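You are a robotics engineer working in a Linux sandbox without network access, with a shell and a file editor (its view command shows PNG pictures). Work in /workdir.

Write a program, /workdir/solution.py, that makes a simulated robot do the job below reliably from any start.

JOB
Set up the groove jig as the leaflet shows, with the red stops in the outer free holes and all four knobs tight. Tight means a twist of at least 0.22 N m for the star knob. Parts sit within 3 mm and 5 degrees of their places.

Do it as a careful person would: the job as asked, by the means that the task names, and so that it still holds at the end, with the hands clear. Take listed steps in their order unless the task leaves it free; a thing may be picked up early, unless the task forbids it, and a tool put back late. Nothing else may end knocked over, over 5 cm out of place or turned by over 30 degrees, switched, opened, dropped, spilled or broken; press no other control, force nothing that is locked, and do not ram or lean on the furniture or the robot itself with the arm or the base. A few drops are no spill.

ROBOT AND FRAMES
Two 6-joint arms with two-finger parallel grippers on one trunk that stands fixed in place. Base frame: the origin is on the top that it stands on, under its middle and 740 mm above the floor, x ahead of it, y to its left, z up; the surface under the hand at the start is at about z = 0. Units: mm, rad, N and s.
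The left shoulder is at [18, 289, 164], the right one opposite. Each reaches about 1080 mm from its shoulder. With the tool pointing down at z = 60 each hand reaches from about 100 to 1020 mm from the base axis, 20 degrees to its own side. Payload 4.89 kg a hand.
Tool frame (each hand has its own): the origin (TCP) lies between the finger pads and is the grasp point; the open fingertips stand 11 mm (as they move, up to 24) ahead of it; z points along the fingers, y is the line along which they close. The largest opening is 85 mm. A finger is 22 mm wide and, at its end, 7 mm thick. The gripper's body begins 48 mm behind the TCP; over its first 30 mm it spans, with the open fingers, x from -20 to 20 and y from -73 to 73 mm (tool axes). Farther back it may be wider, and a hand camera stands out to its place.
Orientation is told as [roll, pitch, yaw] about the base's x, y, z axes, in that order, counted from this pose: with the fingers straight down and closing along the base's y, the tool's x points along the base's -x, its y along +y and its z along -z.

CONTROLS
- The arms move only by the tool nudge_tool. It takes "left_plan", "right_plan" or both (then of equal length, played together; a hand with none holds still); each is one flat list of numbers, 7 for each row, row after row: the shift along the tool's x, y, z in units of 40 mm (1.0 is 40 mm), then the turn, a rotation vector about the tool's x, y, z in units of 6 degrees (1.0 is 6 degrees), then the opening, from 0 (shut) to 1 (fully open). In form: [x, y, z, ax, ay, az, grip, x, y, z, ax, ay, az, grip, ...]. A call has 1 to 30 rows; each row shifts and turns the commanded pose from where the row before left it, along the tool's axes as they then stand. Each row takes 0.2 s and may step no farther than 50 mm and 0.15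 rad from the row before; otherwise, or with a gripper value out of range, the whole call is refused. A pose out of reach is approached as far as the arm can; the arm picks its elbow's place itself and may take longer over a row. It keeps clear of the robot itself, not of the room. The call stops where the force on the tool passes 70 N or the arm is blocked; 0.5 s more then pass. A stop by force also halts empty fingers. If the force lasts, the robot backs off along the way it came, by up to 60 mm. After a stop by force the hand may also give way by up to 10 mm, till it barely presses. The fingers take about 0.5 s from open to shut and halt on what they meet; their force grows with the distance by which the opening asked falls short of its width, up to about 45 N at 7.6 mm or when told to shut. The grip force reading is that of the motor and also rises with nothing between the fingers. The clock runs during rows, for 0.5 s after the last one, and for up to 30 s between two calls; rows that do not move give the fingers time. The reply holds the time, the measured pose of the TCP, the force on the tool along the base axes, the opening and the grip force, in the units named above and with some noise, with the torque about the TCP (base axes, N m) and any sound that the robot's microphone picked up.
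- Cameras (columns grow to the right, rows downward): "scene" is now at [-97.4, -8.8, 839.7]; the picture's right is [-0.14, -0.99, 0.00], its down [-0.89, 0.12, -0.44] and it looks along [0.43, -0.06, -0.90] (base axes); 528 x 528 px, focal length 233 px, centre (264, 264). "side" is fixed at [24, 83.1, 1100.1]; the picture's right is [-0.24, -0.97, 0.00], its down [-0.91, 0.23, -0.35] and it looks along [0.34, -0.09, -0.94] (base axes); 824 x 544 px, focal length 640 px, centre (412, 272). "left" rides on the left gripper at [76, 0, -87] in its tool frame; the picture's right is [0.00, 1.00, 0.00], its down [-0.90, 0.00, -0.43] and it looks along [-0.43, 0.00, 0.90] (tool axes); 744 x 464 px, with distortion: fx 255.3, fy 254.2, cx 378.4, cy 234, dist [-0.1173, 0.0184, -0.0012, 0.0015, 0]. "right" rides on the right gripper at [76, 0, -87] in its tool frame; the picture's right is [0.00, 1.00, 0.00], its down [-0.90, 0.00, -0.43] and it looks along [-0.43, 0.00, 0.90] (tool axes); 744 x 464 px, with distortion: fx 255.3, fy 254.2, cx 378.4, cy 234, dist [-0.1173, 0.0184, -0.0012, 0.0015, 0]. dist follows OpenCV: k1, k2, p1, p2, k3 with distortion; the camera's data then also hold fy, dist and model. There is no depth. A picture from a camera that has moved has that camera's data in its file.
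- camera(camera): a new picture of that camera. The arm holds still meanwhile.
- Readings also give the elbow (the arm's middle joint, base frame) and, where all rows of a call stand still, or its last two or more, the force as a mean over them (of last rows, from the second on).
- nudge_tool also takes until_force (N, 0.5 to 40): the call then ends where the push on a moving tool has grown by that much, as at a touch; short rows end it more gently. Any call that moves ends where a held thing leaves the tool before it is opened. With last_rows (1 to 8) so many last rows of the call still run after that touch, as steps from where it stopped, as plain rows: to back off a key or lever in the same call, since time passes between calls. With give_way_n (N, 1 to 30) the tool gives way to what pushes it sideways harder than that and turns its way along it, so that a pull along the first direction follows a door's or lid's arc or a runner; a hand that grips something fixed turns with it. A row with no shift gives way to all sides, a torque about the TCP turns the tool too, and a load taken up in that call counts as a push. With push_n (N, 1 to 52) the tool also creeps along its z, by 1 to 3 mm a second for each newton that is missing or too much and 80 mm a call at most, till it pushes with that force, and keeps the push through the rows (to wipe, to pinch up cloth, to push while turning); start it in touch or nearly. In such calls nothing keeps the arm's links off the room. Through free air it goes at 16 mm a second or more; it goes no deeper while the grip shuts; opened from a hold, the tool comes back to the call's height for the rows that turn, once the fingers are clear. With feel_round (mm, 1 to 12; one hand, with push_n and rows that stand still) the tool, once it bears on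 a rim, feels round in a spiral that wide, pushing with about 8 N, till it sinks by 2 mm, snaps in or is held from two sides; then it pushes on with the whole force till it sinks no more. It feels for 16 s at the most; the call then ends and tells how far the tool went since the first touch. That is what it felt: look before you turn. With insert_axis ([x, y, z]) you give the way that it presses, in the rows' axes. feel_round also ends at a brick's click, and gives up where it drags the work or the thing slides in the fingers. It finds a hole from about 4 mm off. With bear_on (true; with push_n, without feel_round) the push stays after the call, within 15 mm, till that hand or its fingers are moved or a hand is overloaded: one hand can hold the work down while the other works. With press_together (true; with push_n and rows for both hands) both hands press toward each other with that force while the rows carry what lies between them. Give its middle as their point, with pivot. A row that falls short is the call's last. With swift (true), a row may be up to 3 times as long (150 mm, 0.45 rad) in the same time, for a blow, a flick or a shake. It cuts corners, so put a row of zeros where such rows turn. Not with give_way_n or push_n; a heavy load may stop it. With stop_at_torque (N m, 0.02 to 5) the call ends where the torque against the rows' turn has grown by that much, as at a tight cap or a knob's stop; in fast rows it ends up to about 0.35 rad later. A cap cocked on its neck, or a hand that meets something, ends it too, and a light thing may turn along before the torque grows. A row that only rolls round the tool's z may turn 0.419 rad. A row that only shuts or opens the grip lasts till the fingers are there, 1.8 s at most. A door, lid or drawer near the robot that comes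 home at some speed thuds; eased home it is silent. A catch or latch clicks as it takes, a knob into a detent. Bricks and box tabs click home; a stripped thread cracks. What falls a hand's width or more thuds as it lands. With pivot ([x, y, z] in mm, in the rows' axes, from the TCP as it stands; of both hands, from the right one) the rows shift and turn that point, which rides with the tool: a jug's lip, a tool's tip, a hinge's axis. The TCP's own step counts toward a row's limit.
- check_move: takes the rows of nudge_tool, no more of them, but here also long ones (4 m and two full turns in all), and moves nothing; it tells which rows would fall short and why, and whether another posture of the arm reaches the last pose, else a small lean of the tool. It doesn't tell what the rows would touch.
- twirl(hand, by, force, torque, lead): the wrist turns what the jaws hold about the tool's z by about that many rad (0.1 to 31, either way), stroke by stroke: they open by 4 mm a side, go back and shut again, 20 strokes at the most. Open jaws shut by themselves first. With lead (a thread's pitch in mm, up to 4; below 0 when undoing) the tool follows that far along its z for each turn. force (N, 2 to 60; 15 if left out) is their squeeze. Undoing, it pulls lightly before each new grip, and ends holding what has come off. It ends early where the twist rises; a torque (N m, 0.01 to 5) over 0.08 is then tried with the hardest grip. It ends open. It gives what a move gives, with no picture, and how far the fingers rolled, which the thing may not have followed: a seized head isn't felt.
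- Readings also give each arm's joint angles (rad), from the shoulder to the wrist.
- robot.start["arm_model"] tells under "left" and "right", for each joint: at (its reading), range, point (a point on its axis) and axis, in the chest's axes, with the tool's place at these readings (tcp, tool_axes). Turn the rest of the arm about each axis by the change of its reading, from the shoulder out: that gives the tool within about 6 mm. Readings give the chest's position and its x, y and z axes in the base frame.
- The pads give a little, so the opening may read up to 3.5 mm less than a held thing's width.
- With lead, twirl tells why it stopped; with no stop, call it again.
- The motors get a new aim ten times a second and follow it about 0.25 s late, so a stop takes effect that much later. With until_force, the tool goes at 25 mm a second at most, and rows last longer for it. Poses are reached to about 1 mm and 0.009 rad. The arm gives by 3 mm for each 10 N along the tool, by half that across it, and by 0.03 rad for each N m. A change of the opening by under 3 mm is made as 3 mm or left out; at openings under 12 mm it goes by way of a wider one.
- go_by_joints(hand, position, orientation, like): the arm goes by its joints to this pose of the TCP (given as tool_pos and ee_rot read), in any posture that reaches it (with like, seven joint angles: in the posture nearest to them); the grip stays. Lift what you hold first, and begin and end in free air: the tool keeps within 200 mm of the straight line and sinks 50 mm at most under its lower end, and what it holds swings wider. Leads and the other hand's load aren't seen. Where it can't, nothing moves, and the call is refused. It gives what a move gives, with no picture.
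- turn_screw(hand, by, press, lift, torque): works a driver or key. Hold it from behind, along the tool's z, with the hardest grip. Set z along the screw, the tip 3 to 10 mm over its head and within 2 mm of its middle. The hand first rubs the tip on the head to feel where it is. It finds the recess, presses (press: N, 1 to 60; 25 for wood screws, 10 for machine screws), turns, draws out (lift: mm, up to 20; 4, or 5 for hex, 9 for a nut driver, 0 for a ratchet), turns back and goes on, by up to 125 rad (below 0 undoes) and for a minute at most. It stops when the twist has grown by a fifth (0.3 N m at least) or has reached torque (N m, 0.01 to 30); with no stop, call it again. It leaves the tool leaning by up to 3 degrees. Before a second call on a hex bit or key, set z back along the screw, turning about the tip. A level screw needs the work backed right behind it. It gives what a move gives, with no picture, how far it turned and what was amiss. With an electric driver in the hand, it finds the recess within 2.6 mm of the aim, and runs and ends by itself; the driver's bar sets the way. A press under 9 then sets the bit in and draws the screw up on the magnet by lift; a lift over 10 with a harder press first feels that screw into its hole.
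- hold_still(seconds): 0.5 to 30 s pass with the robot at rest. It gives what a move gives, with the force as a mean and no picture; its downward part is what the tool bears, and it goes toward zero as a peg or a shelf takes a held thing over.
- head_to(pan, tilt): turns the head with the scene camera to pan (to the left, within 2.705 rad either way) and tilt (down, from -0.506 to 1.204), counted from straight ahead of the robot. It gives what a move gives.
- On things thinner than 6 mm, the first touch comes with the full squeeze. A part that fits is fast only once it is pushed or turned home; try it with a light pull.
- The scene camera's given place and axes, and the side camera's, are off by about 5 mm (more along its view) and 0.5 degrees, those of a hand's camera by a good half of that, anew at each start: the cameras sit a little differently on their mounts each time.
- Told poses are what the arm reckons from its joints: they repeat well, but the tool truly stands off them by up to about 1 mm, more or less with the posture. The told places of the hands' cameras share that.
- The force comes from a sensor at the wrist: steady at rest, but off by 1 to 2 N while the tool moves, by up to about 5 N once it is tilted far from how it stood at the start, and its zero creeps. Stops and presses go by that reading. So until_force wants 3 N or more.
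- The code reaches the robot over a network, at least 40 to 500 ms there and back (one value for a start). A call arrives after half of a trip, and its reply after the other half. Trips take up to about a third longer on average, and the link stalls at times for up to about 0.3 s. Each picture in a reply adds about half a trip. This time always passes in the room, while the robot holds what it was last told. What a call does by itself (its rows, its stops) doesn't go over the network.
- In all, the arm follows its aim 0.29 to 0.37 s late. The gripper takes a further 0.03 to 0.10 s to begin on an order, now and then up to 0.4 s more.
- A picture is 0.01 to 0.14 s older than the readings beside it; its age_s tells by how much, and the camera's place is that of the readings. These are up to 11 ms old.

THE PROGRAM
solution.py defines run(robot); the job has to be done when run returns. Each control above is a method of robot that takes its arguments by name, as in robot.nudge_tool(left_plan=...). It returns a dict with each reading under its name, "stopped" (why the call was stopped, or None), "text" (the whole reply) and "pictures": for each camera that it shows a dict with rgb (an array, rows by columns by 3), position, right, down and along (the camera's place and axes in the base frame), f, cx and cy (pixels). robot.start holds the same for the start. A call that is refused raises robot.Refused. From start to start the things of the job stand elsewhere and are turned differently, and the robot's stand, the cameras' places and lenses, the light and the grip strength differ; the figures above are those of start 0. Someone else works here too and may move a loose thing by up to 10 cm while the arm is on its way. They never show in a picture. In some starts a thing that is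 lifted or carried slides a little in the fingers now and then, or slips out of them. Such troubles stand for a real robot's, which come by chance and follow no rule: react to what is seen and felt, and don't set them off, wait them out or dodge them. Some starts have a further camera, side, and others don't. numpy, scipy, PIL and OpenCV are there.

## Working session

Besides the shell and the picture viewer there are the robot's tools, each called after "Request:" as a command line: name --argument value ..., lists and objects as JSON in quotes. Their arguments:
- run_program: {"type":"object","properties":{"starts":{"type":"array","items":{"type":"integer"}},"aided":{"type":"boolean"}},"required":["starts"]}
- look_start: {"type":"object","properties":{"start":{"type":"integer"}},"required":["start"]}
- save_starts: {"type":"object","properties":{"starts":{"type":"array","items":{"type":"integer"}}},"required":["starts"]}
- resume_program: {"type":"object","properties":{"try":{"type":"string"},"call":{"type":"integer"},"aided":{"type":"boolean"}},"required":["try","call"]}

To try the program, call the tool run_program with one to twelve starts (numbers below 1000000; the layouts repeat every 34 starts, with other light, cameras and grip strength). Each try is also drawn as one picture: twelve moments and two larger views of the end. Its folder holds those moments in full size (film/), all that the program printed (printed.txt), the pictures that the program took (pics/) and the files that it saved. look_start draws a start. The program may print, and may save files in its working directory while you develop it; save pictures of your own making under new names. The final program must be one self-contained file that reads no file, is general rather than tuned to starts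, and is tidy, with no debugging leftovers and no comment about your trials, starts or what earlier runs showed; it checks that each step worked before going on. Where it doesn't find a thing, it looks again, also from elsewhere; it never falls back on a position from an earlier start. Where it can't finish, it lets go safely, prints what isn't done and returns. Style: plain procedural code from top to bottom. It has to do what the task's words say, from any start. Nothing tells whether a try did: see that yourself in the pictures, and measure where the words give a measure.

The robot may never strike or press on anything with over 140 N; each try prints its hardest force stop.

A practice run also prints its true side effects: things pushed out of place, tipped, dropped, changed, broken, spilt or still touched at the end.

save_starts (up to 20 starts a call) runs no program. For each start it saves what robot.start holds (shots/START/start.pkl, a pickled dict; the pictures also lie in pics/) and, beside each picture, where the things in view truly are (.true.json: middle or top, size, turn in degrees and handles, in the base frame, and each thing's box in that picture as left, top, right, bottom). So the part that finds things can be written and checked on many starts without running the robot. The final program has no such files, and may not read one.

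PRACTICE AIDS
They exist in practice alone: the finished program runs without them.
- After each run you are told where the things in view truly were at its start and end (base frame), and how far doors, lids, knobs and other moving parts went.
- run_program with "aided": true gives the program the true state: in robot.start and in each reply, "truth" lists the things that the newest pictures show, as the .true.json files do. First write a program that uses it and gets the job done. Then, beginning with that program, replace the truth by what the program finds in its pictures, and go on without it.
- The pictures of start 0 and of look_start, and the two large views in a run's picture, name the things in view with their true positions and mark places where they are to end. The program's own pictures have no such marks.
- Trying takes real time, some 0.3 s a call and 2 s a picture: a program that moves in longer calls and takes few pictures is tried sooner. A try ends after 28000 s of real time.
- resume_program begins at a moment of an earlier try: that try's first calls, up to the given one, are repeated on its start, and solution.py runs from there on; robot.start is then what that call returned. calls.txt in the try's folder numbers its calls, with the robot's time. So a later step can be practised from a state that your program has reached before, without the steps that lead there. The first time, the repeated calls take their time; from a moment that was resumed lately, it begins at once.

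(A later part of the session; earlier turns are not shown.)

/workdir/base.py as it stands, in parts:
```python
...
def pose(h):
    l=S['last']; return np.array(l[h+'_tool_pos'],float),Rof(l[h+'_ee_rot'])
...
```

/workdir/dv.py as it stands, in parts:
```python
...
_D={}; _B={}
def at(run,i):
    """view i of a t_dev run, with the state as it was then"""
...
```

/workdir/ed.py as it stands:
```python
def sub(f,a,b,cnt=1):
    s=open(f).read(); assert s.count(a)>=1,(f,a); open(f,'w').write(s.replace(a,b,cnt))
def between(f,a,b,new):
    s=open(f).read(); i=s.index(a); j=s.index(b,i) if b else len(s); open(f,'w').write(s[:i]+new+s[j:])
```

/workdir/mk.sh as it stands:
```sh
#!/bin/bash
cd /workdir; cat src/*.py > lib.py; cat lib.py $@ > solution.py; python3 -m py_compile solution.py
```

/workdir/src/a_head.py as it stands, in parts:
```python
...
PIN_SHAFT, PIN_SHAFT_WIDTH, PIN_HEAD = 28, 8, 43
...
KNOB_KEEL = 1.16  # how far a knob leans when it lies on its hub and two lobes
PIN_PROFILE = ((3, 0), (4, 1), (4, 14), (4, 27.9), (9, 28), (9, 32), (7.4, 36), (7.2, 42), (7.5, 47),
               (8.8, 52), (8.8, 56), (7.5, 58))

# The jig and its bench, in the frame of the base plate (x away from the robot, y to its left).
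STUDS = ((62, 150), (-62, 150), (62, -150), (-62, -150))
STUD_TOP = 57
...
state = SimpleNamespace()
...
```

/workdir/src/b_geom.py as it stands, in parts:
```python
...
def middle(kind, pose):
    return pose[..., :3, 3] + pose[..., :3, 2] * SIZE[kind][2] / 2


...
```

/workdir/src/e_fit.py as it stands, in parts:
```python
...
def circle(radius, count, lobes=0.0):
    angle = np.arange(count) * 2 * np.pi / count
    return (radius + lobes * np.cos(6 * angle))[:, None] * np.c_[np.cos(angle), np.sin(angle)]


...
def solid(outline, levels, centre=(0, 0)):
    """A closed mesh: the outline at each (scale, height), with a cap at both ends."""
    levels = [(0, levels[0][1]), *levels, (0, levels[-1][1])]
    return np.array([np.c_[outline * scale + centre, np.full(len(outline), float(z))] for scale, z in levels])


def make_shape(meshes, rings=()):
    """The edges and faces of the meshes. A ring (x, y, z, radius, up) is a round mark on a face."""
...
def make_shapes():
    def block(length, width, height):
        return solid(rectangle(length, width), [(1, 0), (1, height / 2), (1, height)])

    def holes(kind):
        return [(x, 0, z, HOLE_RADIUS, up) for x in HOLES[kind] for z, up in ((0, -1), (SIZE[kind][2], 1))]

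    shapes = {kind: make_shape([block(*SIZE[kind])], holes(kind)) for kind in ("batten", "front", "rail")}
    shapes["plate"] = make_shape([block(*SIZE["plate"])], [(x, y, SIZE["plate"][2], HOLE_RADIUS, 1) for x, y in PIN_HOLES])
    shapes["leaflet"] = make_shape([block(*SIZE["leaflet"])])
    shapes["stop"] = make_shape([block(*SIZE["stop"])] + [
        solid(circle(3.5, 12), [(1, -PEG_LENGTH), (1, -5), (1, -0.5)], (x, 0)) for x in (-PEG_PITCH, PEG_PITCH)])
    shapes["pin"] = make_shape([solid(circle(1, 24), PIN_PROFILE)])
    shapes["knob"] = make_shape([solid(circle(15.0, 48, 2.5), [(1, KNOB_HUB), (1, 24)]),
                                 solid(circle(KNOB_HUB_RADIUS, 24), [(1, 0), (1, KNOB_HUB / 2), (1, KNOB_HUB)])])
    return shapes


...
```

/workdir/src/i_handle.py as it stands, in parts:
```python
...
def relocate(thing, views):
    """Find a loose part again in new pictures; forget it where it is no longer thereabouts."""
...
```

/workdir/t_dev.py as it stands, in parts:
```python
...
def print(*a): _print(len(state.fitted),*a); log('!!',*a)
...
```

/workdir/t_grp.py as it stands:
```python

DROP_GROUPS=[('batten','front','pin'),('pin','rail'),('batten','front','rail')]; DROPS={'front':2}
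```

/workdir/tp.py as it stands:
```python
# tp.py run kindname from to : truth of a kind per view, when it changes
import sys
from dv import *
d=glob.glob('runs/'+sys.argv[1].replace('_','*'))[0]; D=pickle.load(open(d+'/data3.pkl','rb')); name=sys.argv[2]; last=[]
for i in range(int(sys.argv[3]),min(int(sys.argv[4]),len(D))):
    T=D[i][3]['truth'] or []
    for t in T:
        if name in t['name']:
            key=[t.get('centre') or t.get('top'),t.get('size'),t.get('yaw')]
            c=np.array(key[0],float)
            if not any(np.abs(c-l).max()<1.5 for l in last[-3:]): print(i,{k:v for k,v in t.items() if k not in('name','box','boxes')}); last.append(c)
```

View /workdir/pics/a.png

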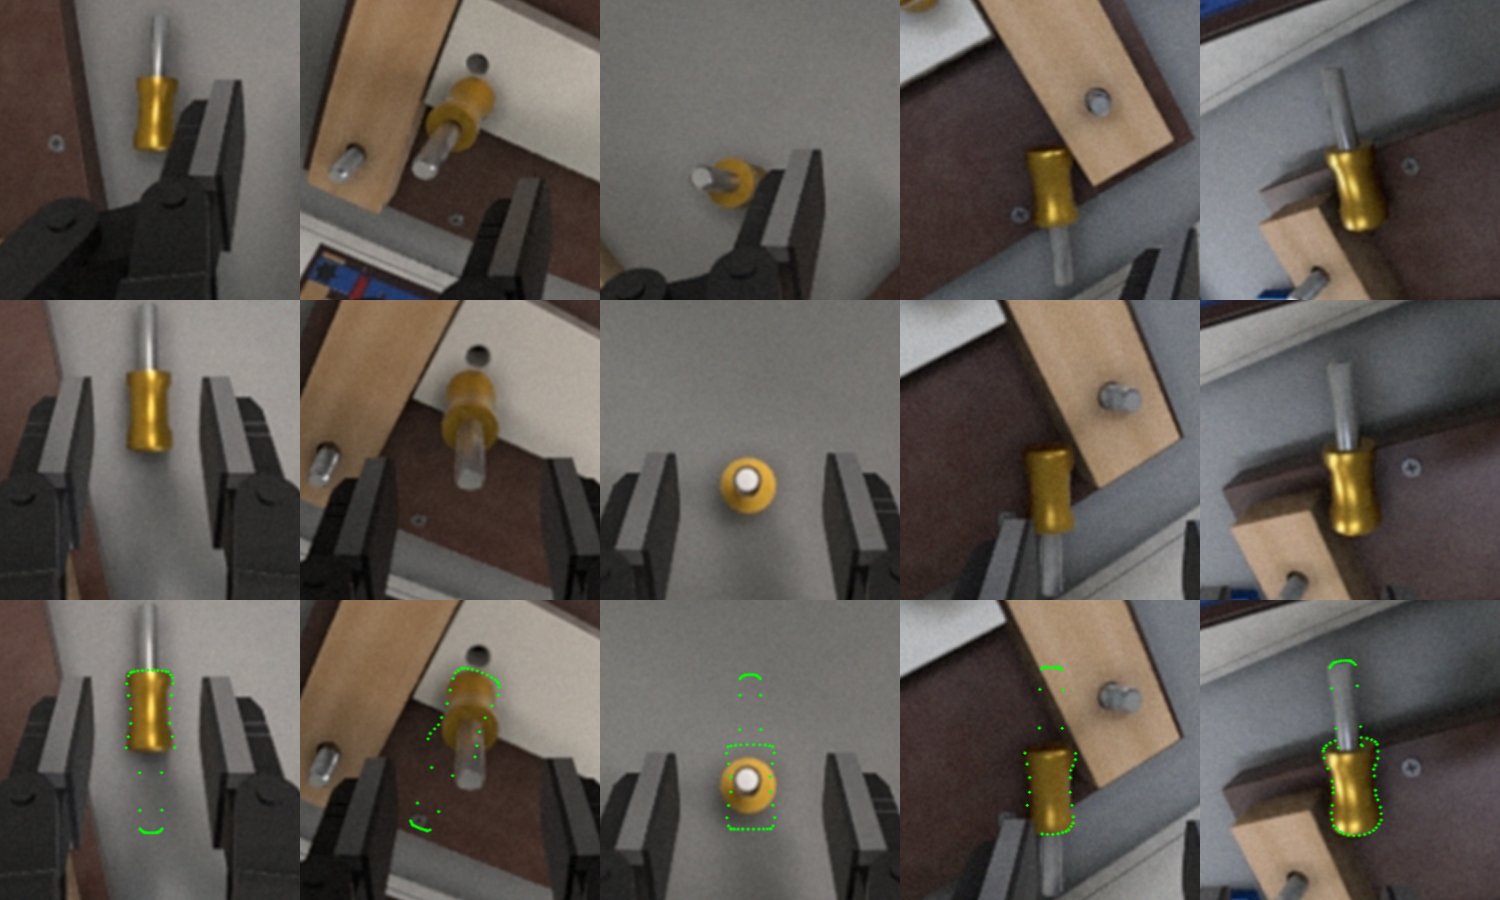

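```bash
cd /workdir && cat > c1.py <<'E'
from ed import *
H,G,F,I,J='src/a_head.py','src/h_grasp.py','src/f_find.py','src/i_handle.py','src/j_job.py'
between(H,"PIN_PROFILE =","\n# The jig and its","PIN_HEAD_PROFILE = ((9, 28), (9, 31.5), (7.4, 36), (7.2, 39), (7.2, 42), (7.3, 45), (7.8, 48), (8.8, 52), (8.8, 56), (7.5, 58))\n")
sub('src/e_fit.py','''    shapes["pin"] = make_shape([solid(circle(1, 24), PIN_PROFILE)])
''','''    shapes["pin"] = make_shape([solid(circle(1, 20), PIN_HEAD_PROFILE), solid(
        circle(PIN_SHAFT_WIDTH / 2, 12), [(0.75, 0), *((1, z) for z in np.linspace(1, PIN_SHAFT - 0.2, 10))])])
''')
E
python3 c1.py && ./mk.sh t_dev.py t_grp.py t_drop.py && cat > c2.py <<'E'
from dv import *
import time
def tr(run,i):
    d=glob.glob('runs/'+run)[0]; import dv
    return [(t['centre'],t.get('tilt')) for t in dv._D[os.path.abspath(d)][i][3]['truth'] or [] if 'pin' in t['name']]
for run,I in (('021*204',(69,80,82,84,96,122,124,134,140,154,174)),('021*220',(79,81,85,89,97,105))):
  for i in I:
    v1=at(run,i); v2=at(run,i+1); eye=v2.tool[:3,3]
    t=min((t for t in state.loose if t.kind=='pin'),key=lambda t:np.linalg.norm(t.pose[:3,3]-eye))
    old=t.pose.copy(); t0=time.time(); relocate(t,[v1,v2])
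    f=lambda p:'%s t%.0f'%(middle('pin',p).round(),np.degrees(np.arccos(p[2,2])))
    print(i,f(old),'->',f(t.pose),round(t.share,2),t in state.loose,'%.1fs'%(time.time()-t0),[x for x in tr(run,i+1) if np.linalg.norm(np.array(x[0])-eye)<130][:1])
E
python3 c2.py; cat ev_survey.py ev_held.py
```

```text
69 [337. 105.  45.] t90 -> [337. 105.  45.] t90 0.76 True 0.9s []
80 [212.  58.  17.] t90 -> [212.  58.  16.] t92 0.51 True 2.0s []
82 [218.  85.   9.] t90 -> [212.  58.   9.] t90 0.71 True 3.9s []
84 [212.  58.   9.] t90 -> [212.  58.   9.] t90 0.77 True 0.8s []
96 [470. 107.   9.] t90 -> [470. 106.   9.] t90 0.71 True 3.9s []
122 [383. -91.  27.] t90 -> [380. -96.  31.] t107 0.73 True 1.7s []
124 [381. -96.  27.] t90 -> [380. -95.  32.] t107 0.74 True 2.6s []
134 [ 334. -280.    9.] t90 -> [ 334. -280.    9.] t90 0.52 False 1.7s [([345.0, -271.0, 29.0], 180)]
140 [ 346. -270.    4.] t3 -> [ 345. -270.   29.] t180 0.72 True 1.3s [([345.0, -271.0, 29.0], 180)]
154 [ 346. -141.   40.] t1 -> [ 346. -142.   65.] t180 0.76 True 1.5s [([346.0, -142.0, 65.0], 180)]
174 [ 358. -139.   40.] t1 -> [ 358. -139.   65.] t180 0.77 True 2.5s [([358.0, -139.0, 65.0], 180)]
79 [442.  88.  27.] t90 -> [443.  87.  27.] t90 0.75 True 0.8s [([442.0, 87.0, 27.0], 90)]
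81 [443.  87.  27.] t90 -> [451.  89.  26.] t90 0.64 True 3.8s [([450.0, 90.0, 25.0], 87)]
85 [451.  89.  25.] t87 -> [452.  94.  26.] t86 0.85 True 0.7s [([452.0, 93.0, 25.0], 86)]
89 [453.  94.  25.] t85 -> [451.  96.  26.] t85 0.82 True 0.8s [([452.0, 95.0, 25.0], 86)]
97 [436.  72.  25.] t86 -> [447.  92.  26.] t90 0.7 True 3.6s [([447.0, 92.0, 26.0], 89)]
105 [432.  67.  25.] t90 -> [444.  90.  27.] t90 0.73 True 3.7s [([444.0, 89.0, 27.0], 90)]
import sys,time,dv
from dv import *
# detection on the survey views of t_dev runs, against the truth
for d in sorted(glob.glob('/workdir/runs/%s_*/data3.pkl'%sys.argv[1])):
    d=os.path.dirname(d); r=os.path.basename(d); D=dv._D[d]=pickle.load(open(d+'/data3.pkl','rb'))
    n=sum(x[0]=='' for x in D); st=[pickle.loads(x[4]) for x in D[:n+1]]
    ids=[0]+[i for i in range(1,n) if not np.allclose(st[i]['mount'][D[i][1]],np.eye(4))]
    V=[]
    for i in ids: V.append(at(r,i))
    thaw(st[n]); state.loose=[]; t0=time.time(); refresh(V); out=[]
    T=truth(num(d))
    for k,c,_ in T:
        e=min([(np.linalg.norm((middle(k,t.pose)-c)[:2]),middle(k,t.pose)[2]-c[2]-4*(k=='stop'),t.share) for t in state.loose if t.kind==k]+[(999,0,0)])
        if e[0]>3 or abs(e[1])>4.5: out.append('%s(%d,%d):%.0f,%.0f,%.2f'%(k,c[0],c[1],*e))
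    print(r,len(state.loose),len(T),'%.0fs'%(time.time()-t0),out,flush=True); dv._D.clear()
import sys,lib
from dv import *
for d in sorted(glob.glob('runs/%s_*'%sys.argv[1])):
    r=os.path.basename(d); n=len(pickle.load(open(d+'/data3.pkl','rb'))); prev=None; out=[]
    for i in range(n):
        at.__globals__['_D'].setdefault('/workdir/'+d,pickle.load(open(d+'/data3.pkl','rb')) if '/workdir/'+d not in at.__globals__['_D'] else None)
        tag,h,pic,rep,st=at.__globals__['_D']['/workdir/'+d][i]; t=pickle.loads(st)['held'][h]
        if t and not prev:
            v=at(r,i); L=[]; lib.log=lambda *a: L.append(a); measure_held(h,v); a=L[0]
            out.append('%d%s %.2f%s(%.1f,%.1f,%d)'%(i,t['kind'][0],a[1],'' if a[1]==a[2] else '<%.2f'%a[2],a[3][0],a[3][2],a[4][1]*1000))
        prev=t
    print(r,' | '.join(out),flush=True)
```

```bash
cd /workdir; (timeout 570 python3 ev_survey.py 020 > o1.txt 2>&1 &) ; timeout 570 python3 ev_survey.py 021 > o2.txt 2>&1; sleep 20; cat o1.txt o2.txt
```

```text
020_start139 13 13 19s []
020_start143 13 12 26s []
020_start149 13 13 20s []
020_start150 13 13 23s []
020_start151 13 13 35s []
020_start157 13 13 23s []
020_start162 13 13 17s []
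020_start164 13 12 23s []
021_start204 13 12 24s []
021_start205 13 13 19s []
021_start207 13 13 22s []
021_start209 13 13 20s []
021_start210 13 13 26s []
021_start213 13 13 17s []
021_start214 13 13 16s []
021_start216 13 13 17s []
021_start220 13 13 16s []
```

```bash
cd /workdir && cat o1.txt | tail -2; echo "DROP_GROUPS=[('pin','knob'),('knob','stop'),('pin','stop'),('pin','rail','stop')]; DROPS={'stop':2}" > t_grp.py && ./mk.sh t_dev.py t_grp.py t_drop.py; sleep 30; pgrep -f ev_survey
```

```text
020_start164 13 12 23s []
020_start167 13 13 15s []
```

Request:
run_program --starts '[249,255,256,257,258,261,262,263,265,267,268,271]' --aided true

```text
start 249: the program did not end by itself; ended at 16560 s after 10973 calls; force stops 0; side effects: none; picture: runs/022_start249/film.png
truly, at the start (base frame, mm): drawer front middle [420.0, 516.0, 9.0], turned 9.0 degrees; jig batten middle [300.0, -144.0, 10.0], turned -103.0 degrees; guide rail middle [379.0, 326.0, 5.0], turned 2.0 degrees; end stop middle [546.0, -186.0, 26.0], turned -90.0 degrees; index pin middle [333.0, -316.0, 29.0], turned 136.0 degrees; jig batten middle [312.0, -237.0, 10.0], turned -91.0 degrees; guide rail middle [406.0, 397.0, 5.0], turned 0.0 degrees; end stop middle [546.0, -236.0, 26.0], turned -90.0 degrees; index pin middle [402.0, -304.0, 29.0], turned 149.0 degrees; star knob middle [337.0, -391.0, 12.0], turned -9.0 degrees; star knob middle [196.0, -338.0, 12.0], turned 133.0 degrees; star knob middle [663.0, -381.0, 12.0], turned 60.0 degrees; star knob middle [516.0, -404.0, 12.0], turned 72.0 degrees; leaflet middle [600.0, 52.0, 133.0], turned -88.0 degrees
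truly, at the end (base frame, mm): drawer front middle [396.0, 74.0, 27.0], turned -90.0 degrees; jig batten middle [396.0, -75.0, 28.0], turned -90.0 degrees; guide rail middle [459.0, 74.0, 42.0], turned -90.0 degrees; end stop middle [546.0, -186.0, 26.0], turned -90.0 degrees; index pin middle [396.0, 191.0, 37.0], turned -160.0 degrees; jig batten middle [396.0, 224.0, 27.0], turned -90.0 degrees; guide rail middle [334.0, 75.0, 42.0], turned -90.0 degrees; end stop middle [546.0, -236.0, 26.0], turned -90.0 degrees; index pin middle [396.0, -43.0, 37.0], turned 168.0 degrees; star knob middle [458.0, 224.0, 59.0], turned 68.0 degrees; star knob middle [334.0, 224.0, 59.0], turned 158.0 degrees; star knob middle [477.0, -143.0, 15.0], turned -164.0 degrees; star knob middle [62.0, -161.0, 16.0], turned 174.0 degrees; leaflet middle [600.0, 52.0, 133.0], turned -88.0 degrees
7 Trying again: the knob slipped out of the right hand.
7 Trying again: the knob does not lie as it was thought to.
7 Trying again: the knob does not lie as it was thought to.
8 Trying again: the knob slipped out of the right hand.
9 Trying again: the knob does not lie as it was thought to.
9 Trying again: the knob slipped out of the right hand.
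9 Trying again: no way was found to take hold of a knob.
9 Trying again: no way was found to take hold of a knob.
9 Trying again: no way was found to take hold of a knob.
9 Trying again: the knob does not lie as it was thought to.
9 Trying again: no way was found to take hold of a knob.
9 Trying again: no way was found to take hold of a knob.

start 255: the program ran to its end; ended at 2136 s after 908 calls; force stops 0; side effects: end stop was dropped, not set down; end stop was dropped, not set down; guide rail was dropped, not set down; picture: runs/022_start255/film.png
truly, at the start (base frame, mm): drawer front middle [170.0, 253.0, 9.0], turned 178.0 degrees; jig batten middle [260.0, -333.0, 10.0], turned -92.0 degrees; guide rail middle [336.0, 119.0, 5.0], turned 0.0 degrees; end stop middle [496.0, -386.0, 26.0], turned -90.0 degrees; index pin middle [460.0, -578.0, 29.0], turned -124.0 degrees; jig batten middle [289.0, -449.0, 10.0], turned 47.0 degrees; guide rail middle [336.0, 188.0, 5.0], turned 0.0 degrees; end stop middle [496.0, -436.0, 26.0], turned -90.0 degrees; index pin middle [374.0, -551.0, 29.0], turned -88.0 degrees; star knob middle [522.0, -610.0, 12.0], turned 165.0 degrees; star knob middle [329.0, -677.0, 12.0], turned 96.0 degrees; star knob middle [157.0, -650.0, 12.0], turned 158.0 degrees; star knob middle [587.0, -554.0, 12.0], turned 119.0 degrees; leaflet middle [556.0, -147.0, 133.0], turned -90.0 degrees
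truly, at the end (base frame, mm): drawer front middle [346.0, -125.0, 27.0], turned 90.0 degrees; jig batten middle [345.0, -276.0, 27.0], turned -90.0 degrees; guide rail middle [284.0, -127.0, 42.0], turned -90.0 degrees; end stop middle [346.0, -34.0, 50.0], turned -90.0 degrees; index pin middle [346.0, -243.0, 37.0], turned 17.0 degrees; jig batten middle [346.0, 24.0, 27.0], turned 90.0 degrees; guide rail middle [408.0, -127.0, 42.0], turned -90.0 degrees; end stop middle [346.0, -218.0, 50.0], turned 90.0 degrees; index pin middle [346.0, -9.0, 37.0], turned 14.0 degrees; star knob middle [284.0, 24.0, 59.0], turned -142.0 degrees; star knob middle [408.0, 24.0, 59.0], turned -177.0 degrees; star knob middle [284.0, -276.0, 59.0], turned 170.0 degrees; star knob middle [408.0, -276.0, 59.0], turned 116.0 degrees; leaflet middle [578.0, -152.0, 133.0], turned -95.0 degrees
3 Trying again: the pin slipped out of the right hand.
4 Trying again: the pin slipped out of the right hand.
5 Trying again: the rail slipped out of the left hand.
6 Trying again: the rail slipped out of the left hand.
6 Trying again: the right hand got no grip on the rail.
6 Trying again: the rail does not lie as it was thought to.
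11 Trying again: the stop does not lie as it was thought to.
11 Trying again: the stop slipped out of the right hand.
12 Trying again: the stop does not lie as it was thought to.
12 Trying again: the stop slipped out of the right hand.
12 Trying again: the stop does not lie as it was thought to.
12 Trying again: the stop slipped out of the right hand.
12 Trying again: the stop does not lie as it was thought to.
13 The jig is set up, with all four knobs tight.

start 256: the program ran to its end; ended at 4542 s after 2549 calls; force stops 0; side effects: none; picture: runs/022_start256/film.png
truly, at the start (base frame, mm): drawer front middle [448.0, 502.0, 9.0], turned -28.0 degrees; jig batten middle [225.0, -148.0, 10.0], turned -120.0 degrees; guide rail middle [342.0, 256.0, 5.0], turned -7.0 degrees; end stop middle [546.0, -236.0, 26.0], turned -90.0 degrees; index pin middle [420.0, -438.0, 29.0], turned 124.0 degrees; jig batten middle [360.0, -262.0, 10.0], turned -88.0 degrees; guide rail middle [433.0, 350.0, 5.0], turned 4.0 degrees; end stop middle [546.0, -286.0, 26.0], turned -90.0 degrees; index pin middle [327.0, -482.0, 29.0], turned 75.0 degrees; star knob middle [190.0, -338.0, 12.0], turned -21.0 degrees; star knob middle [543.0, -473.0, 12.0], turned 77.0 degrees; star knob middle [263.0, -350.0, 12.0], turned -176.0 degrees; star knob middle [213.0, -403.0, 12.0], turned -5.0 degrees; leaflet middle [633.0, 24.0, 133.0], turned -90.0 degrees
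truly, at the end (base frame, mm): drawer front middle [396.0, 25.0, 27.0], turned -90.0 degrees; jig batten middle [396.0, -126.0, 28.0], turned -90.0 degrees; guide rail middle [458.0, 25.0, 42.0], turned -90.0 degrees; end stop middle [546.0, -236.0, 26.0], turned -90.0 degrees; index pin middle [396.0, 141.0, 37.0], turned -176.0 degrees; jig batten middle [396.0, 175.0, 27.0], turned -90.0 degrees; guide rail middle [334.0, 24.0, 42.0], turned -90.0 degrees; end stop middle [546.0, -285.0, 26.0], turned -90.0 degrees; index pin middle [396.0, -93.0, 37.0], turned 39.0 degrees; star knob middle [334.0, 174.0, 59.0], turned 3.0 degrees; star knob middle [509.0, -326.0, 36.0], turned 169.0 degrees; star knob middle [458.0, 174.0, 59.0], turned -114.0 degrees; star knob middle [458.0, -126.0, 59.0], turned -95.0 degrees
3 Trying again: the pin slipped out of the right hand.
4 Trying again: the pin slipped out of the left hand.
7 Trying again: the knob slipped out of the right hand.
8 Trying again: the knob slipped out of the right hand.
9 Trying again: the knob slipped out of the right hand.
10 Trying again: the knob does not lie as it was thought to.
10 Trying again: the knob does not lie as it was thought to.
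10 Trying again: the knob does not lie as it was thought to.
10 Trying again: the knob does not lie as it was thought to.
10 Trying again: the knob does not lie as it was thought to.
10 Trying again: the knob does not lie as it was thought to.
10 Trying again: the knob does not lie as it was thought to.
10 Trying again: the knob does not lie as it was thought to.
10 Trying again: the knob does not lie as it was thought to.
10 Trying again: the knob does not lie as it was thought to.
10 Trying again: the knob does not lie as it was thought to.
10 Trying again: the knob does not lie as it was thought to.
10 Trying again: the knob does not lie as it was thought to.
10 Trying again: the knob does not lie as it was thought to.
10 Stopped: the knob could not be fitted. Not fitted: knob, stop, stop.

start 257: the program ran to its end; ended at 1173 s after 1053 calls; force stops 0; side effects: none; picture: runs/022_start257/film.png
truly, at the start (base frame, mm): drawer front middle [318.0, 525.0, 9.0], turned -11.0 degrees; jig batten middle [173.0, 143.0, 10.0], turned -3.0 degrees; guide rail middle [221.0, 283.0, 5.0], turned 4.0 degrees; end stop middle [496.0, -186.0, 26.0], turned -90.0 degrees; index pin middle [264.0, -194.0, 29.0], turned 167.0 degrees; jig batten middle [211.0, -378.0, 10.0], turned 26.0 degrees; guide rail middle [340.0, 372.0, 5.0], turned -4.0 degrees; end stop middle [496.0, -236.0, 26.0], turned -90.0 degrees; index pin middle [437.0, -402.0, 29.0], turned 170.0 degrees; star knob middle [345.0, -359.0, 12.0], turned 17.0 degrees; star knob middle [337.0, -233.0, 12.0], turned 35.0 degrees; star knob middle [624.0, -331.0, 12.0], turned -155.0 degrees; star knob middle [501.0, -469.0, 12.0], turned -126.0 degrees; leaflet middle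 [566.0, 68.0, 133.0], turned -88.0 degrees
truly, at the end (base frame, mm): drawer front middle [318.0, 525.0, 9.0], turned -11.0 degrees; jig batten middle [346.0, 224.0, 28.0], turned 90.0 degrees; guide rail middle [221.0, 283.0, 5.0], turned 4.0 degrees; end stop middle [496.0, -186.0, 26.0], turned -90.0 degrees; index pin middle [264.0, -194.0, 29.0], turned 167.0 degrees; jig batten middle [211.0, -378.0, 10.0], turned 26.0 degrees; guide rail middle [340.0, 372.0, 5.0], turned -4.0 degrees; end stop middle [496.0, -236.0, 26.0], turned -90.0 degrees; index pin middle [437.0, -402.0, 29.0], turned 170.0 degrees; star knob middle [345.0, -359.0, 12.0], turned 17.0 degrees; star knob middle [337.0, -233.0, 12.0], turned 35.0 degrees; star knob middle [624.0, -331.0, 12.0], turned -155.0 degrees; star knob middle [501.0, -469.0, 12.0], turned -126.0 degrees
1 Trying again: no way was found to take hold of a batten.
1 Trying again: no way was found to take hold of a batten.
1 Trying again: no way was found to take hold of a batten.
1 Trying again: no way was found to take hold of a batten.
1 Trying again: no way was found to take hold of a batten.
1 Trying again: no way was found to take hold of a batten.
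1 Trying again: no way was found to take hold of a batten.
1 Trying again: no way was found to take hold of a batten.
1 Trying again: no way was found to take hold of a batten.
1 Trying again: no way was found to take hold of a batten.
1 Trying again: no way was found to take hold of a batten.
1 Trying again: no way was found to take hold of a batten.
1 Trying again: no way was found to take hold of a batten.
1 Trying again: no way was found to take hold of a batten.
1 Stopped: the batten could not be fitted. Not fitted: batten, front, pin, pin, rail, rail, knob, knob, knob, knob, stop, stop.

start 258: the program ran to its end; ended at 1773 s after 794 calls; force stops 0; side effects: none; picture: runs/022_start258/film.png
truly, at the start (base frame, mm): drawer front middle [431.0, 541.0, 9.0], turned -36.0 degrees; jig batten middle [243.0, -120.0, 10.0], turned -113.0 degrees; guide rail middle [331.0, 306.0, 5.0], turned 8.0 degrees; end stop middle [546.0, -186.0, 26.0], turned -90.0 degrees; index pin middle [641.0, -308.0, 29.0], turned 15.0 degrees; jig batten middle [278.0, -261.0, 10.0], turned -75.0 degrees; guide rail middle [386.0, 388.0, 5.0], turned 0.0 degrees; end stop middle [546.0, -236.0, 26.0], turned -90.0 degrees; index pin middle [327.0, -331.0, 29.0], turned -90.0 degrees; star knob middle [403.0, -370.0, 12.0], turned 111.0 degrees; star knob middle [616.0, -365.0, 12.0], turned -54.0 degrees; star knob middle [414.0, -468.0, 12.0], turned 155.0 degrees; star knob middle [498.0, -391.0, 12.0], turned -29.0 degrees; leaflet middle [633.0, 74.0, 133.0], turned -90.0 degrees
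truly, at the end (base frame, mm): drawer front middle [395.0, 74.0, 27.0], turned -90.0 degrees; jig batten middle [395.0, 224.0, 27.0], turned -90.0 degrees; guide rail middle [458.0, 74.0, 42.0], turned -90.0 degrees; end stop middle [397.0, -18.0, 55.0], turned -90.0 degrees; index pin middle [395.0, 191.0, 37.0], turned 74.0 degrees; jig batten middle [397.0, -76.0, 27.0], turned -90.0 degrees; guide rail middle [334.0, 73.0, 42.0], turned -90.0 degrees; end stop middle [396.0, 166.0, 50.0], turned -90.0 degrees; index pin middle [396.0, -43.0, 37.0], turned -59.0 degrees; star knob middle [458.0, 224.0, 59.0], turned 158.0 degrees; star knob middle [334.0, 224.0, 59.0], turned -28.0 degrees; star knob middle [334.0, -76.0, 59.0], turned -174.0 degrees; star knob middle [458.0, -76.0, 59.0], turned -21.0 degrees
3 Trying again: the pin slipped out of the right hand.
4 Trying again: the pin slipped out of the right hand.
5 Trying again: the rail slipped out of the left hand.
6 Trying again: the rail slipped out of the left hand.
11 Trying again: the stop slipped out of the right hand.
12 Trying again: the stop slipped out of the right hand.
12 Trying again: the stop slipped out of the right hand.
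13 The jig is set up, with all four knobs tight.

start 261: the program ran to its end; ended at 2176 s after 1029 calls; force stops 0; side effects: none; picture: runs/022_start261/film.png
truly, at the start (base frame, mm): drawer front middle [491.0, 503.0, 9.0], turned -176.0 degrees; jig batten middle [224.0, -145.0, 10.0], turned -102.0 degrees; guide rail middle [247.0, 311.0, 5.0], turned 6.0 degrees; end stop middle [496.0, -186.0, 26.0], turned -90.0 degrees; index pin middle [344.0, -384.0, 29.0], turned -94.0 degrees; jig batten middle [270.0, -222.0, 10.0], turned -88.0 degrees; guide rail middle [365.0, 410.0, 5.0], turned -2.0 degrees; end stop middle [496.0, -236.0, 26.0], turned -90.0 degrees; index pin middle [620.0, -201.0, 29.0], turned 144.0 degrees; star knob middle [463.0, -401.0, 12.0], turned -126.0 degrees; star knob middle [180.0, -309.0, 12.0], turned -146.0 degrees; star knob middle [229.0, -447.0, 12.0], turned 168.0 degrees; star knob middle [246.0, -320.0, 12.0], turned -49.0 degrees; leaflet middle [548.0, 62.0, 133.0], turned -90.0 degrees
truly, at the end (base frame, mm): drawer front middle [346.0, 73.0, 27.0], turned 90.0 degrees; jig batten middle [346.0, 224.0, 27.0], turned -90.0 degrees; guide rail middle [284.0, 74.0, 42.0], turned -90.0 degrees; end stop middle [346.0, -19.0, 50.0], turned -90.0 degrees; index pin middle [346.0, 191.0, 37.0], turned -16.0 degrees; jig batten middle [346.0, -76.0, 27.0], turned -90.0 degrees; guide rail middle [408.0, 74.0, 42.0], turned -90.0 degrees; end stop middle [347.0, 166.0, 59.0], turned 90.0 degrees; index pin middle [346.0, -43.0, 37.0], turned 164.0 degrees; star knob middle [408.0, -76.0, 59.0], turned 98.0 degrees; star knob middle [284.0, -76.0, 59.0], turned 90.0 degrees;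 star knob middle [284.0, 224.0, 59.0], turned 126.0 degrees; star knob middle [408.0, 224.0, 59.0], turned -49.0 degrees
0 Trying again: the batten slipped out of the right hand.
7 Trying again: the knob slipped out of the left hand.
8 Trying again: the knob slipped out of the right hand.
9 Trying again: the knob slipped out of the right hand.
11 Trying again: the stop slipped out of the right hand.
11 Trying again: the stop slipped out of the right hand.
12 Trying again: the stop slipped out of the right hand.
12 Trying again: the stop does not lie as it was thought to.
12 Trying again: the stop slipped out of the right hand.
12 Trying again: the stop does not lie as it was thought to.
13 The jig is set up, with all four knobs tight.

start 262: the program ran to its end; ended at 1213 s after 875 calls; force stops 0; side effects: none; picture: runs/022_start262/film.png
truly, at the start (base frame, mm): drawer front middle [418.0, 425.0, 9.0], turned -2.0 degrees; jig batten middle [174.0, -110.0, 10.0], turned 22.0 degrees; guide rail middle [434.0, 517.0, 5.0], turned 6.0 degrees; end stop middle [546.0, -236.0, 26.0], turned -90.0 degrees; index pin middle [640.0, -357.0, 29.0], turned -5.0 degrees; jig batten middle [259.0, -364.0, 10.0], turned 64.0 degrees; guide rail middle [375.0, 312.0, 5.0], turned -11.0 degrees; end stop middle [546.0, -286.0, 26.0], turned -90.0 degrees; index pin middle [417.0, -309.0, 29.0], turned -167.0 degrees; star knob middle [500.0, -402.0, 12.0], turned 18.0 degrees; star knob middle [508.0, -498.0, 12.0], turned -25.0 degrees; star knob middle [324.0, -490.0, 12.0], turned -83.0 degrees; star knob middle [405.0, -435.0, 12.0], turned -168.0 degrees; leaflet middle [611.0, 18.0, 133.0], turned -91.0 degrees
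truly, at the end (base frame, mm): drawer front middle [395.0, 24.0, 27.0], turned -90.0 degrees; jig batten middle [396.0, 174.0, 28.0], turned -90.0 degrees; guide rail middle [434.0, 517.0, 5.0], turned 6.0 degrees; end stop middle [546.0, -236.0, 26.0], turned -90.0 degrees; index pin middle [396.0, 141.0, 37.0], turned 32.0 degrees; jig batten middle [396.0, -126.0, 28.0], turned 90.0 degrees; guide rail middle [375.0, 312.0, 5.0], turned -11.0 degrees; end stop middle [546.0, -286.0, 26.0], turned -90.0 degrees; index pin middle [54.0, -3.0, 9.0], turned 1.0 degrees; star knob middle [500.0, -402.0, 12.0], turned 18.0 degrees; star knob middle [508.0, -498.0, 12.0], turned -25.0 degrees; star knob middle [324.0, -490.0, 12.0], turned -83.0 degrees; star knob middle [405.0, -435.0, 12.0], turned -168.0 degrees
2 Trying again: the left hand got no grip on the front.
2 Trying again: the front does not lie as it was thought to.
3 Trying again: the pin slipped out of the right hand.
4 Stopped: no pin was found. Not fitted: pin, rail, rail, knob, knob, knob, knob, stop, stop.

start 263: the program ran to its end; ended at 2225 s after 1015 calls; force stops 0; side effects: none; picture: runs/022_start263/film.png
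truly, at the start (base frame, mm): drawer front middle [452.0, 440.0, 9.0], turned -1.0 degrees; jig batten middle [233.0, -48.0, 10.0], turned 7.0 degrees; guide rail middle [234.0, 281.0, 5.0], turned 178.0 degrees; end stop middle [546.0, -236.0, 26.0], turned -90.0 degrees; index pin middle [362.0, -478.0, 29.0], turned 48.0 degrees; jig batten middle [314.0, -313.0, 10.0], turned 85.0 degrees; guide rail middle [445.0, 343.0, 5.0], turned 180.0 degrees; end stop middle [546.0, -286.0, 26.0], turned -90.0 degrees; index pin middle [499.0, -175.0, 29.0], turned 73.0 degrees; star knob middle [439.0, -412.0, 12.0], turned 0.0 degrees; star knob middle [387.0, -399.0, 12.0], turned -87.0 degrees; star knob middle [145.0, -245.0, 12.0], turned -86.0 degrees; star knob middle [544.0, -425.0, 12.0], turned -70.0 degrees; leaflet middle [630.0, 21.0, 133.0], turned -90.0 degrees
truly, at the end (base frame, mm): drawer front middle [396.0, 24.0, 27.0], turned -90.0 degrees; jig batten middle [396.0, -126.0, 27.0], turned -90.0 degrees; guide rail middle [335.0, 25.0, 42.0], turned 90.0 degrees; end stop middle [397.0, -67.0, 55.0], turned 90.0 degrees; index pin middle [396.0, 142.0, 37.0], turned 141.0 degrees; jig batten middle [397.0, 175.0, 27.0], turned 90.0 degrees; guide rail middle [458.0, 25.0, 42.0], turned 90.0 degrees; end stop middle [396.0, 117.0, 50.0], turned 90.0 degrees; index pin middle [396.0, -92.0, 37.0], turned 76.0 degrees; star knob middle [458.0, -126.0, 59.0], turned 8.0 degrees; star knob middle [334.0, 174.0, 59.0], turned -75.0 degrees; star knob middle [334.0, -126.0, 59.0], turned -116.0 degrees; star knob middle [458.0, 174.0, 59.0], turned -23.0 degrees
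3 Trying again: the pin slipped out of the right hand.
4 Trying again: the pin slipped out of the left hand.
4 Trying again: the pin does not lie as it was thought to.
4 Trying again: the pin does not lie as it was thought to.
11 Trying again: the stop slipped out of the right hand.
11 Trying again: the stop slipped out of the right hand.
12 Trying again: the stop slipped out of the right hand.
12 Trying again: the stop does not lie as it was thought to.
12 Trying again: the stop does not go in.
12 Trying again: the stop slipped out of the left hand.
12 Trying again: the stop does not lie as it was thought to.
12 Trying again: the stop does not lie as it was thought to.
12 Trying again: the stop does not lie as it was thought to.
12 Trying again: the stop does not lie as it was thought to.
12 Trying again: the stop does not lie as it was thought to.
12 Trying again: the stop slipped out of the right hand.
12 Trying again: the stop does not lie as it was thought to.
13 The jig is set up, with all four knobs tight.

start 265: the program ran to its end; ended at 2529 s after 1285 calls; force stops 0; side effects: none; picture: runs/022_start265/film.png
truly, at the start (base frame, mm): drawer front middle [507.0, 429.0, 9.0], turned 4.0 degrees; jig batten middle [333.0, -205.0, 10.0], turned 82.0 degrees; guide rail middle [407.0, 536.0, 5.0], turned -7.0 degrees; end stop middle [546.0, -236.0, 26.0], turned -90.0 degrees; index pin middle [528.0, -423.0, 29.0], turned -105.0 degrees; jig batten middle [247.0, -305.0, 10.0], turned -87.0 degrees; guide rail middle [513.0, 342.0, 5.0], turned -1.0 degrees; end stop middle [546.0, -286.0, 26.0], turned -90.0 degrees; index pin middle [697.0, -316.0, 29.0], turned 90.0 degrees; star knob middle [416.0, -465.0, 12.0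], turned -33.0 degrees; star knob middle [211.0, -383.0, 12.0], turned 87.0 degrees; star knob middle [192.0, -510.0, 12.0], turned -94.0 degrees; star knob middle [294.0, -398.0, 12.0], turned 62.0 degrees; leaflet middle [618.0, 35.0, 133.0], turned -91.0 degrees
truly, at the end (base frame, mm): drawer front middle [396.0, 24.0, 27.0], turned -90.0 degrees; jig batten middle [397.0, 174.0, 27.0], turned 90.0 degrees; guide rail middle [335.0, 23.0, 42.0], turned -90.0 degrees; end stop middle [299.0, -211.0, 13.0], turned 91.0 degrees; index pin middle [396.0, -93.0, 37.0], turned -46.0 degrees; jig batten middle [397.0, -126.0, 27.0], turned -90.0 degrees; guide rail middle [458.0, 23.0, 42.0], turned -90.0 degrees; end stop middle [396.0, 115.0, 55.0], turned -90.0 degrees; index pin middle [396.0, 141.0, 37.0], turned 150.0 degrees; star knob middle [458.0, 174.0, 59.0], turned 4.0 degrees; star knob middle [334.0, -126.0, 59.0], turned 96.0 degrees; star knob middle [458.0, -126.0, 59.0], turned 9.0 degrees; star knob middle [334.0, 174.0, 59.0], turned -75.0 degrees
0 Trying again: the batten does not lie as it was thought to.
3 Trying again: the pin slipped out of the right hand.
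3 Trying again: the pin does not lie as it was thought to.
3 Trying again: the pin does not lie as it was thought to.
3 Trying again: the pin does not lie as it was thought to.
3 Trying again: the pin does not lie as it was thought to.
3 Trying again: the right hand got no grip on the pin.
3 Trying again: the right hand got no grip on the pin.
4 Trying again: the pin slipped out of the right hand.
4 Trying again: no way was found to take hold of a pin.
4 Trying again: the pin does not lie as it was thought to.
5 Trying again: the rail slipped out of the left hand.
6 Trying again: the rail slipped out of the left hand.
11 Trying again: the stop slipped out of the right hand.
12 Trying again: the stop slipped out of the right hand.
12 Trying again: the stop does not lie as it was thought to.
12 Trying again: the stop slipped out of the left hand.
12 Trying again: the stop does not lie as it was thought to.
12 Trying again: the stop does not lie as it was thought to.
12 Trying again: the stop does not lie as it was thought to.
12 Trying again: the stop does not lie as it was thought to.
12 Trying again: the stop does not lie as it was thought to.
12 Trying again: the stop does not go in.
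12 Trying again: the stop does not go in.
12 Trying again: the stop does not lie as it was thought to.
12 Trying again: the stop does not lie as it was thought to.
12 Trying again: the stop does not lie as it was thought to.
12 Trying again: the stop does not lie as it was thought to.
12 Stopped: the stop could not be fitted. Not fitted: stop.

start 267: the program did not end by itself; ended at 6643 s after 4300 calls; force stops 0; side effects: none; picture: runs/022_start267/film.png
truly, at the start (base frame, mm): drawer front middle [445.0, 380.0, 9.0], turned -4.0 degrees; jig batten middle [180.0, -44.0, 10.0], turned -142.0 degrees; guide rail middle [254.0, 278.0, 5.0], turned 169.0 degrees; end stop middle [546.0, -236.0, 26.0], turned -90.0 degrees; index pin middle [424.0, -192.0, 29.0], turned -153.0 degrees; jig batten middle [266.0, -284.0, 10.0], turned -32.0 degrees; guide rail middle [483.0, 531.0, 5.0], turned -170.0 degrees; end stop middle [546.0, -286.0, 26.0], turned -90.0 degrees; index pin middle [710.0, -277.0, 29.0], turned 71.0 degrees; star knob middle [319.0, -449.0, 12.0], turned 173.0 degrees; star knob middle [412.0, -362.0, 12.0], turned 78.0 degrees; star knob middle [472.0, -410.0, 12.0], turned -2.0 degrees; star knob middle [623.0, -421.0, 12.0], turned -178.0 degrees; leaflet middle [619.0, 3.0, 133.0], turned -90.0 degrees
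truly, at the end (base frame, mm): drawer front middle [397.0, 25.0, 27.0], turned -90.0 degrees; jig batten middle [396.0, -126.0, 28.0], turned 90.0 degrees; guide rail middle [335.0, 25.0, 42.0], turned 90.0 degrees; end stop middle [546.0, -236.0, 26.0], turned -90.0 degrees; index pin middle [396.0, 141.0, 37.0], turned -108.0 degrees; jig batten middle [395.0, 174.0, 27.0], turned -90.0 degrees; guide rail middle [459.0, 24.0, 42.0], turned 90.0 degrees; end stop middle [546.0, -286.0, 26.0], turned -90.0 degrees; index pin middle [396.0, -93.0, 37.0], turned 101.0 degrees; star knob middle [334.0, 174.0, 59.0], turned -115.0 degrees; star knob middle [514.0, 14.0, 20.0], turned -62.0 degrees; star knob middle [458.0, 174.0, 59.0], turned 38.0 degrees; star knob middle [511.0, 65.0, 17.0], turned -32.0 degrees
0 Trying again: the batten slipped out of the right hand.
5 Trying again: the rail slipped out of the left hand.
6 Trying again: the rail slipped out of the left hand.
7 Trying again: the knob slipped out of the right hand.
8 Trying again: the knob slipped out of the right hand.
8 Trying again: the right hand got no grip on the knob.
8 Trying again: the left hand got no grip on the knob.
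8 Trying again: the right hand got no grip on the knob.
8 Trying again: the knob does not lie as it was thought to.
8 Trying again: the left hand got no grip on the knob.
8 Trying again: the knob slipped out of the left hand.
9 Trying again: the knob slipped out of the left hand.
9 Stopped: no knob was found. Not fitted: knob, knob, stop, stop.

start 268: the program ran to its end; ended at 2112 s after 906 calls; force stops 0; side effects: end stop was dropped, not set down; end stop was dropped, not set down; picture: runs/022_start268/film.png
truly, at the start (base frame, mm): drawer front middle [492.0, 513.0, 9.0], turned -34.0 degrees; jig batten middle [218.0, -77.0, 10.0], turned 26.0 degrees; guide rail middle [293.0, 256.0, 5.0], turned -4.0 degrees; end stop middle [546.0, -236.0, 26.0], turned -90.0 degrees; index pin middle [341.0, -387.0, 29.0], turned 68.0 degrees; jig batten middle [311.0, -280.0, 10.0], turned -63.0 degrees; guide rail middle [423.0, 334.0, 5.0], turned -2.0 degrees; end stop middle [546.0, -286.0, 26.0], turned -90.0 degrees; index pin middle [387.0, -372.0, 29.0], turned -46.0 degrees; star knob middle [415.0, -440.0, 12.0], turned -10.0 degrees; star knob middle [321.0, -492.0, 12.0], turned -13.0 degrees; star knob middle [560.0, -424.0, 12.0], turned -179.0 degrees; star knob middle [265.0, -412.0, 12.0], turned 69.0 degrees; leaflet middle [597.0, 49.0, 133.0], turned -88.0 degrees
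truly, at the end (base frame, mm): drawer front middle [396.0, 24.0, 27.0], turned -90.0 degrees; jig batten middle [396.0, -126.0, 27.0], turned -90.0 degrees; guide rail middle [458.0, 24.0, 42.0], turned -90.0 degrees; end stop middle [396.0, 115.0, 50.0], turned -90.0 degrees; index pin middle [396.0, -93.0, 37.0], turned 123.0 degrees; jig batten middle [396.0, 174.0, 27.0], turned -90.0 degrees; guide rail middle [334.0, 23.0, 42.0], turned -90.0 degrees; end stop middle [397.0, -69.0, 55.0], turned 90.0 degrees; index pin middle [396.0, 141.0, 37.0], turned 13.0 degrees; star knob middle [458.0, -126.0, 59.0], turned -56.0 degrees; star knob middle [334.0, -126.0, 59.0], turned -88.0 degrees; star knob middle [458.0, 174.0, 59.0], turned -141.0 degrees; star knob middle [334.0, 174.0, 59.0], turned 157.0 degrees
7 Trying again: the knob slipped out of the right hand.
8 Trying again: the knob slipped out of the right hand.
8 Trying again: the left hand found no way to the knob.
8 Trying again: the left hand found no way to the knob.
9 Trying again: the knob slipped out of the right hand.
10 Trying again: the knob slipped out of the right hand.
11 Trying again: the stop slipped out of the right hand.
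11 Trying again: the stop slipped out of the right hand.
12 Trying again: the stop does not lie as it was thought to.
12 Trying again: the stop slipped out of the left hand.
12 Trying again: the stop slipped out of the left hand.
13 The jig is set up, with all four knobs tight.

start 271: the program ran to its end; ended at 2936 s after 1661 calls; force stops 0; side effects: none; picture: runs/022_start271/film.png
truly, at the start (base frame, mm): drawer front middle [328.0, 491.0, 9.0], turned -65.0 degrees; jig batten middle [260.0, -449.0, 10.0], turned -165.0 degrees; guide rail middle [251.0, 261.0, 5.0], turned -1.0 degrees; end stop middle [496.0, -236.0, 26.0], turned -90.0 degrees; index pin middle [601.0, -273.0, 29.0], turned -60.0 degrees; jig batten middle [163.0, -203.0, 10.0], turned -85.0 degrees; guide rail middle [333.0, 323.0, 5.0], turned 1.0 degrees; end stop middle [496.0, -286.0, 26.0], turned -90.0 degrees; index pin middle [371.0, -216.0, 29.0], turned -144.0 degrees; star knob middle [509.0, -428.0, 12.0], turned 177.0 degrees; star knob middle [312.0, -303.0, 12.0], turned -111.0 degrees; star knob middle [391.0, -424.0, 12.0], turned -52.0 degrees; star knob middle [317.0, -241.0, 12.0], turned -5.0 degrees; leaflet middle [568.0, 37.0, 133.0], turned -89.0 degrees
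truly, at the end (base frame, mm): drawer front middle [346.0, 24.0, 27.0], turned 90.0 degrees; jig batten middle [345.0, -126.0, 27.0], turned -90.0 degrees; guide rail middle [284.0, 24.0, 42.0], turned -90.0 degrees; end stop middle [459.0, -14.0, 13.0], turned 1.0 degrees; index pin middle [346.0, 141.0, 37.0], turned -14.0 degrees; jig batten middle [346.0, 174.0, 27.0], turned -90.0 degrees; guide rail middle [408.0, 23.0, 42.0], turned -90.0 degrees; end stop middle [346.0, 116.0, 50.0], turned -90.0 degrees; index pin middle [346.0, -93.0, 37.0], turned -134.0 degrees; star knob middle [284.0, 174.0, 59.0], turned -146.0 degrees; star knob middle [408.0, 174.0, 59.0], turned -60.0 degrees; star knob middle [408.0, -126.0, 59.0], turned -114.0 degrees; star knob middle [284.0, -126.0, 59.0], turned 5.0 degrees
7 Trying again: the knob slipped out of the right hand.
8 Trying again: the knob slipped out of the right hand.
9 Trying again: the knob slipped out of the right hand.
10 Trying again: the knob slipped out of the right hand.
11 Trying again: the stop slipped out of the right hand.
11 Trying again: the stop slipped out of the right hand.
12 Trying again: no way was found to take hold of a stop.
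12 Trying again: no way was found to take hold of a stop.
12 Trying again: no way was found to take hold of a stop.
12 Trying again: no way was found to take hold of a stop.
12 Trying again: no way was found to take hold of a stop.
12 Trying again: no way was found to take hold of a stop.
12 Trying again: no way was found to take hold of a stop.
12 Trying again: no way was found to take hold of a stop.
12 Trying again: no way was found to take hold of a stop.
12 Trying again: no way was found to take hold of a stop.
12 Trying again: no way was found to take hold of a stop.
12 Trying again: no way was found to take hold of a stop.
12 Trying again: no way was found to take hold of a stop.
12 Trying again: no way was found to take hold of a stop.
12 Stopped: the stop could not be fitted. Not fitted: stop.
```

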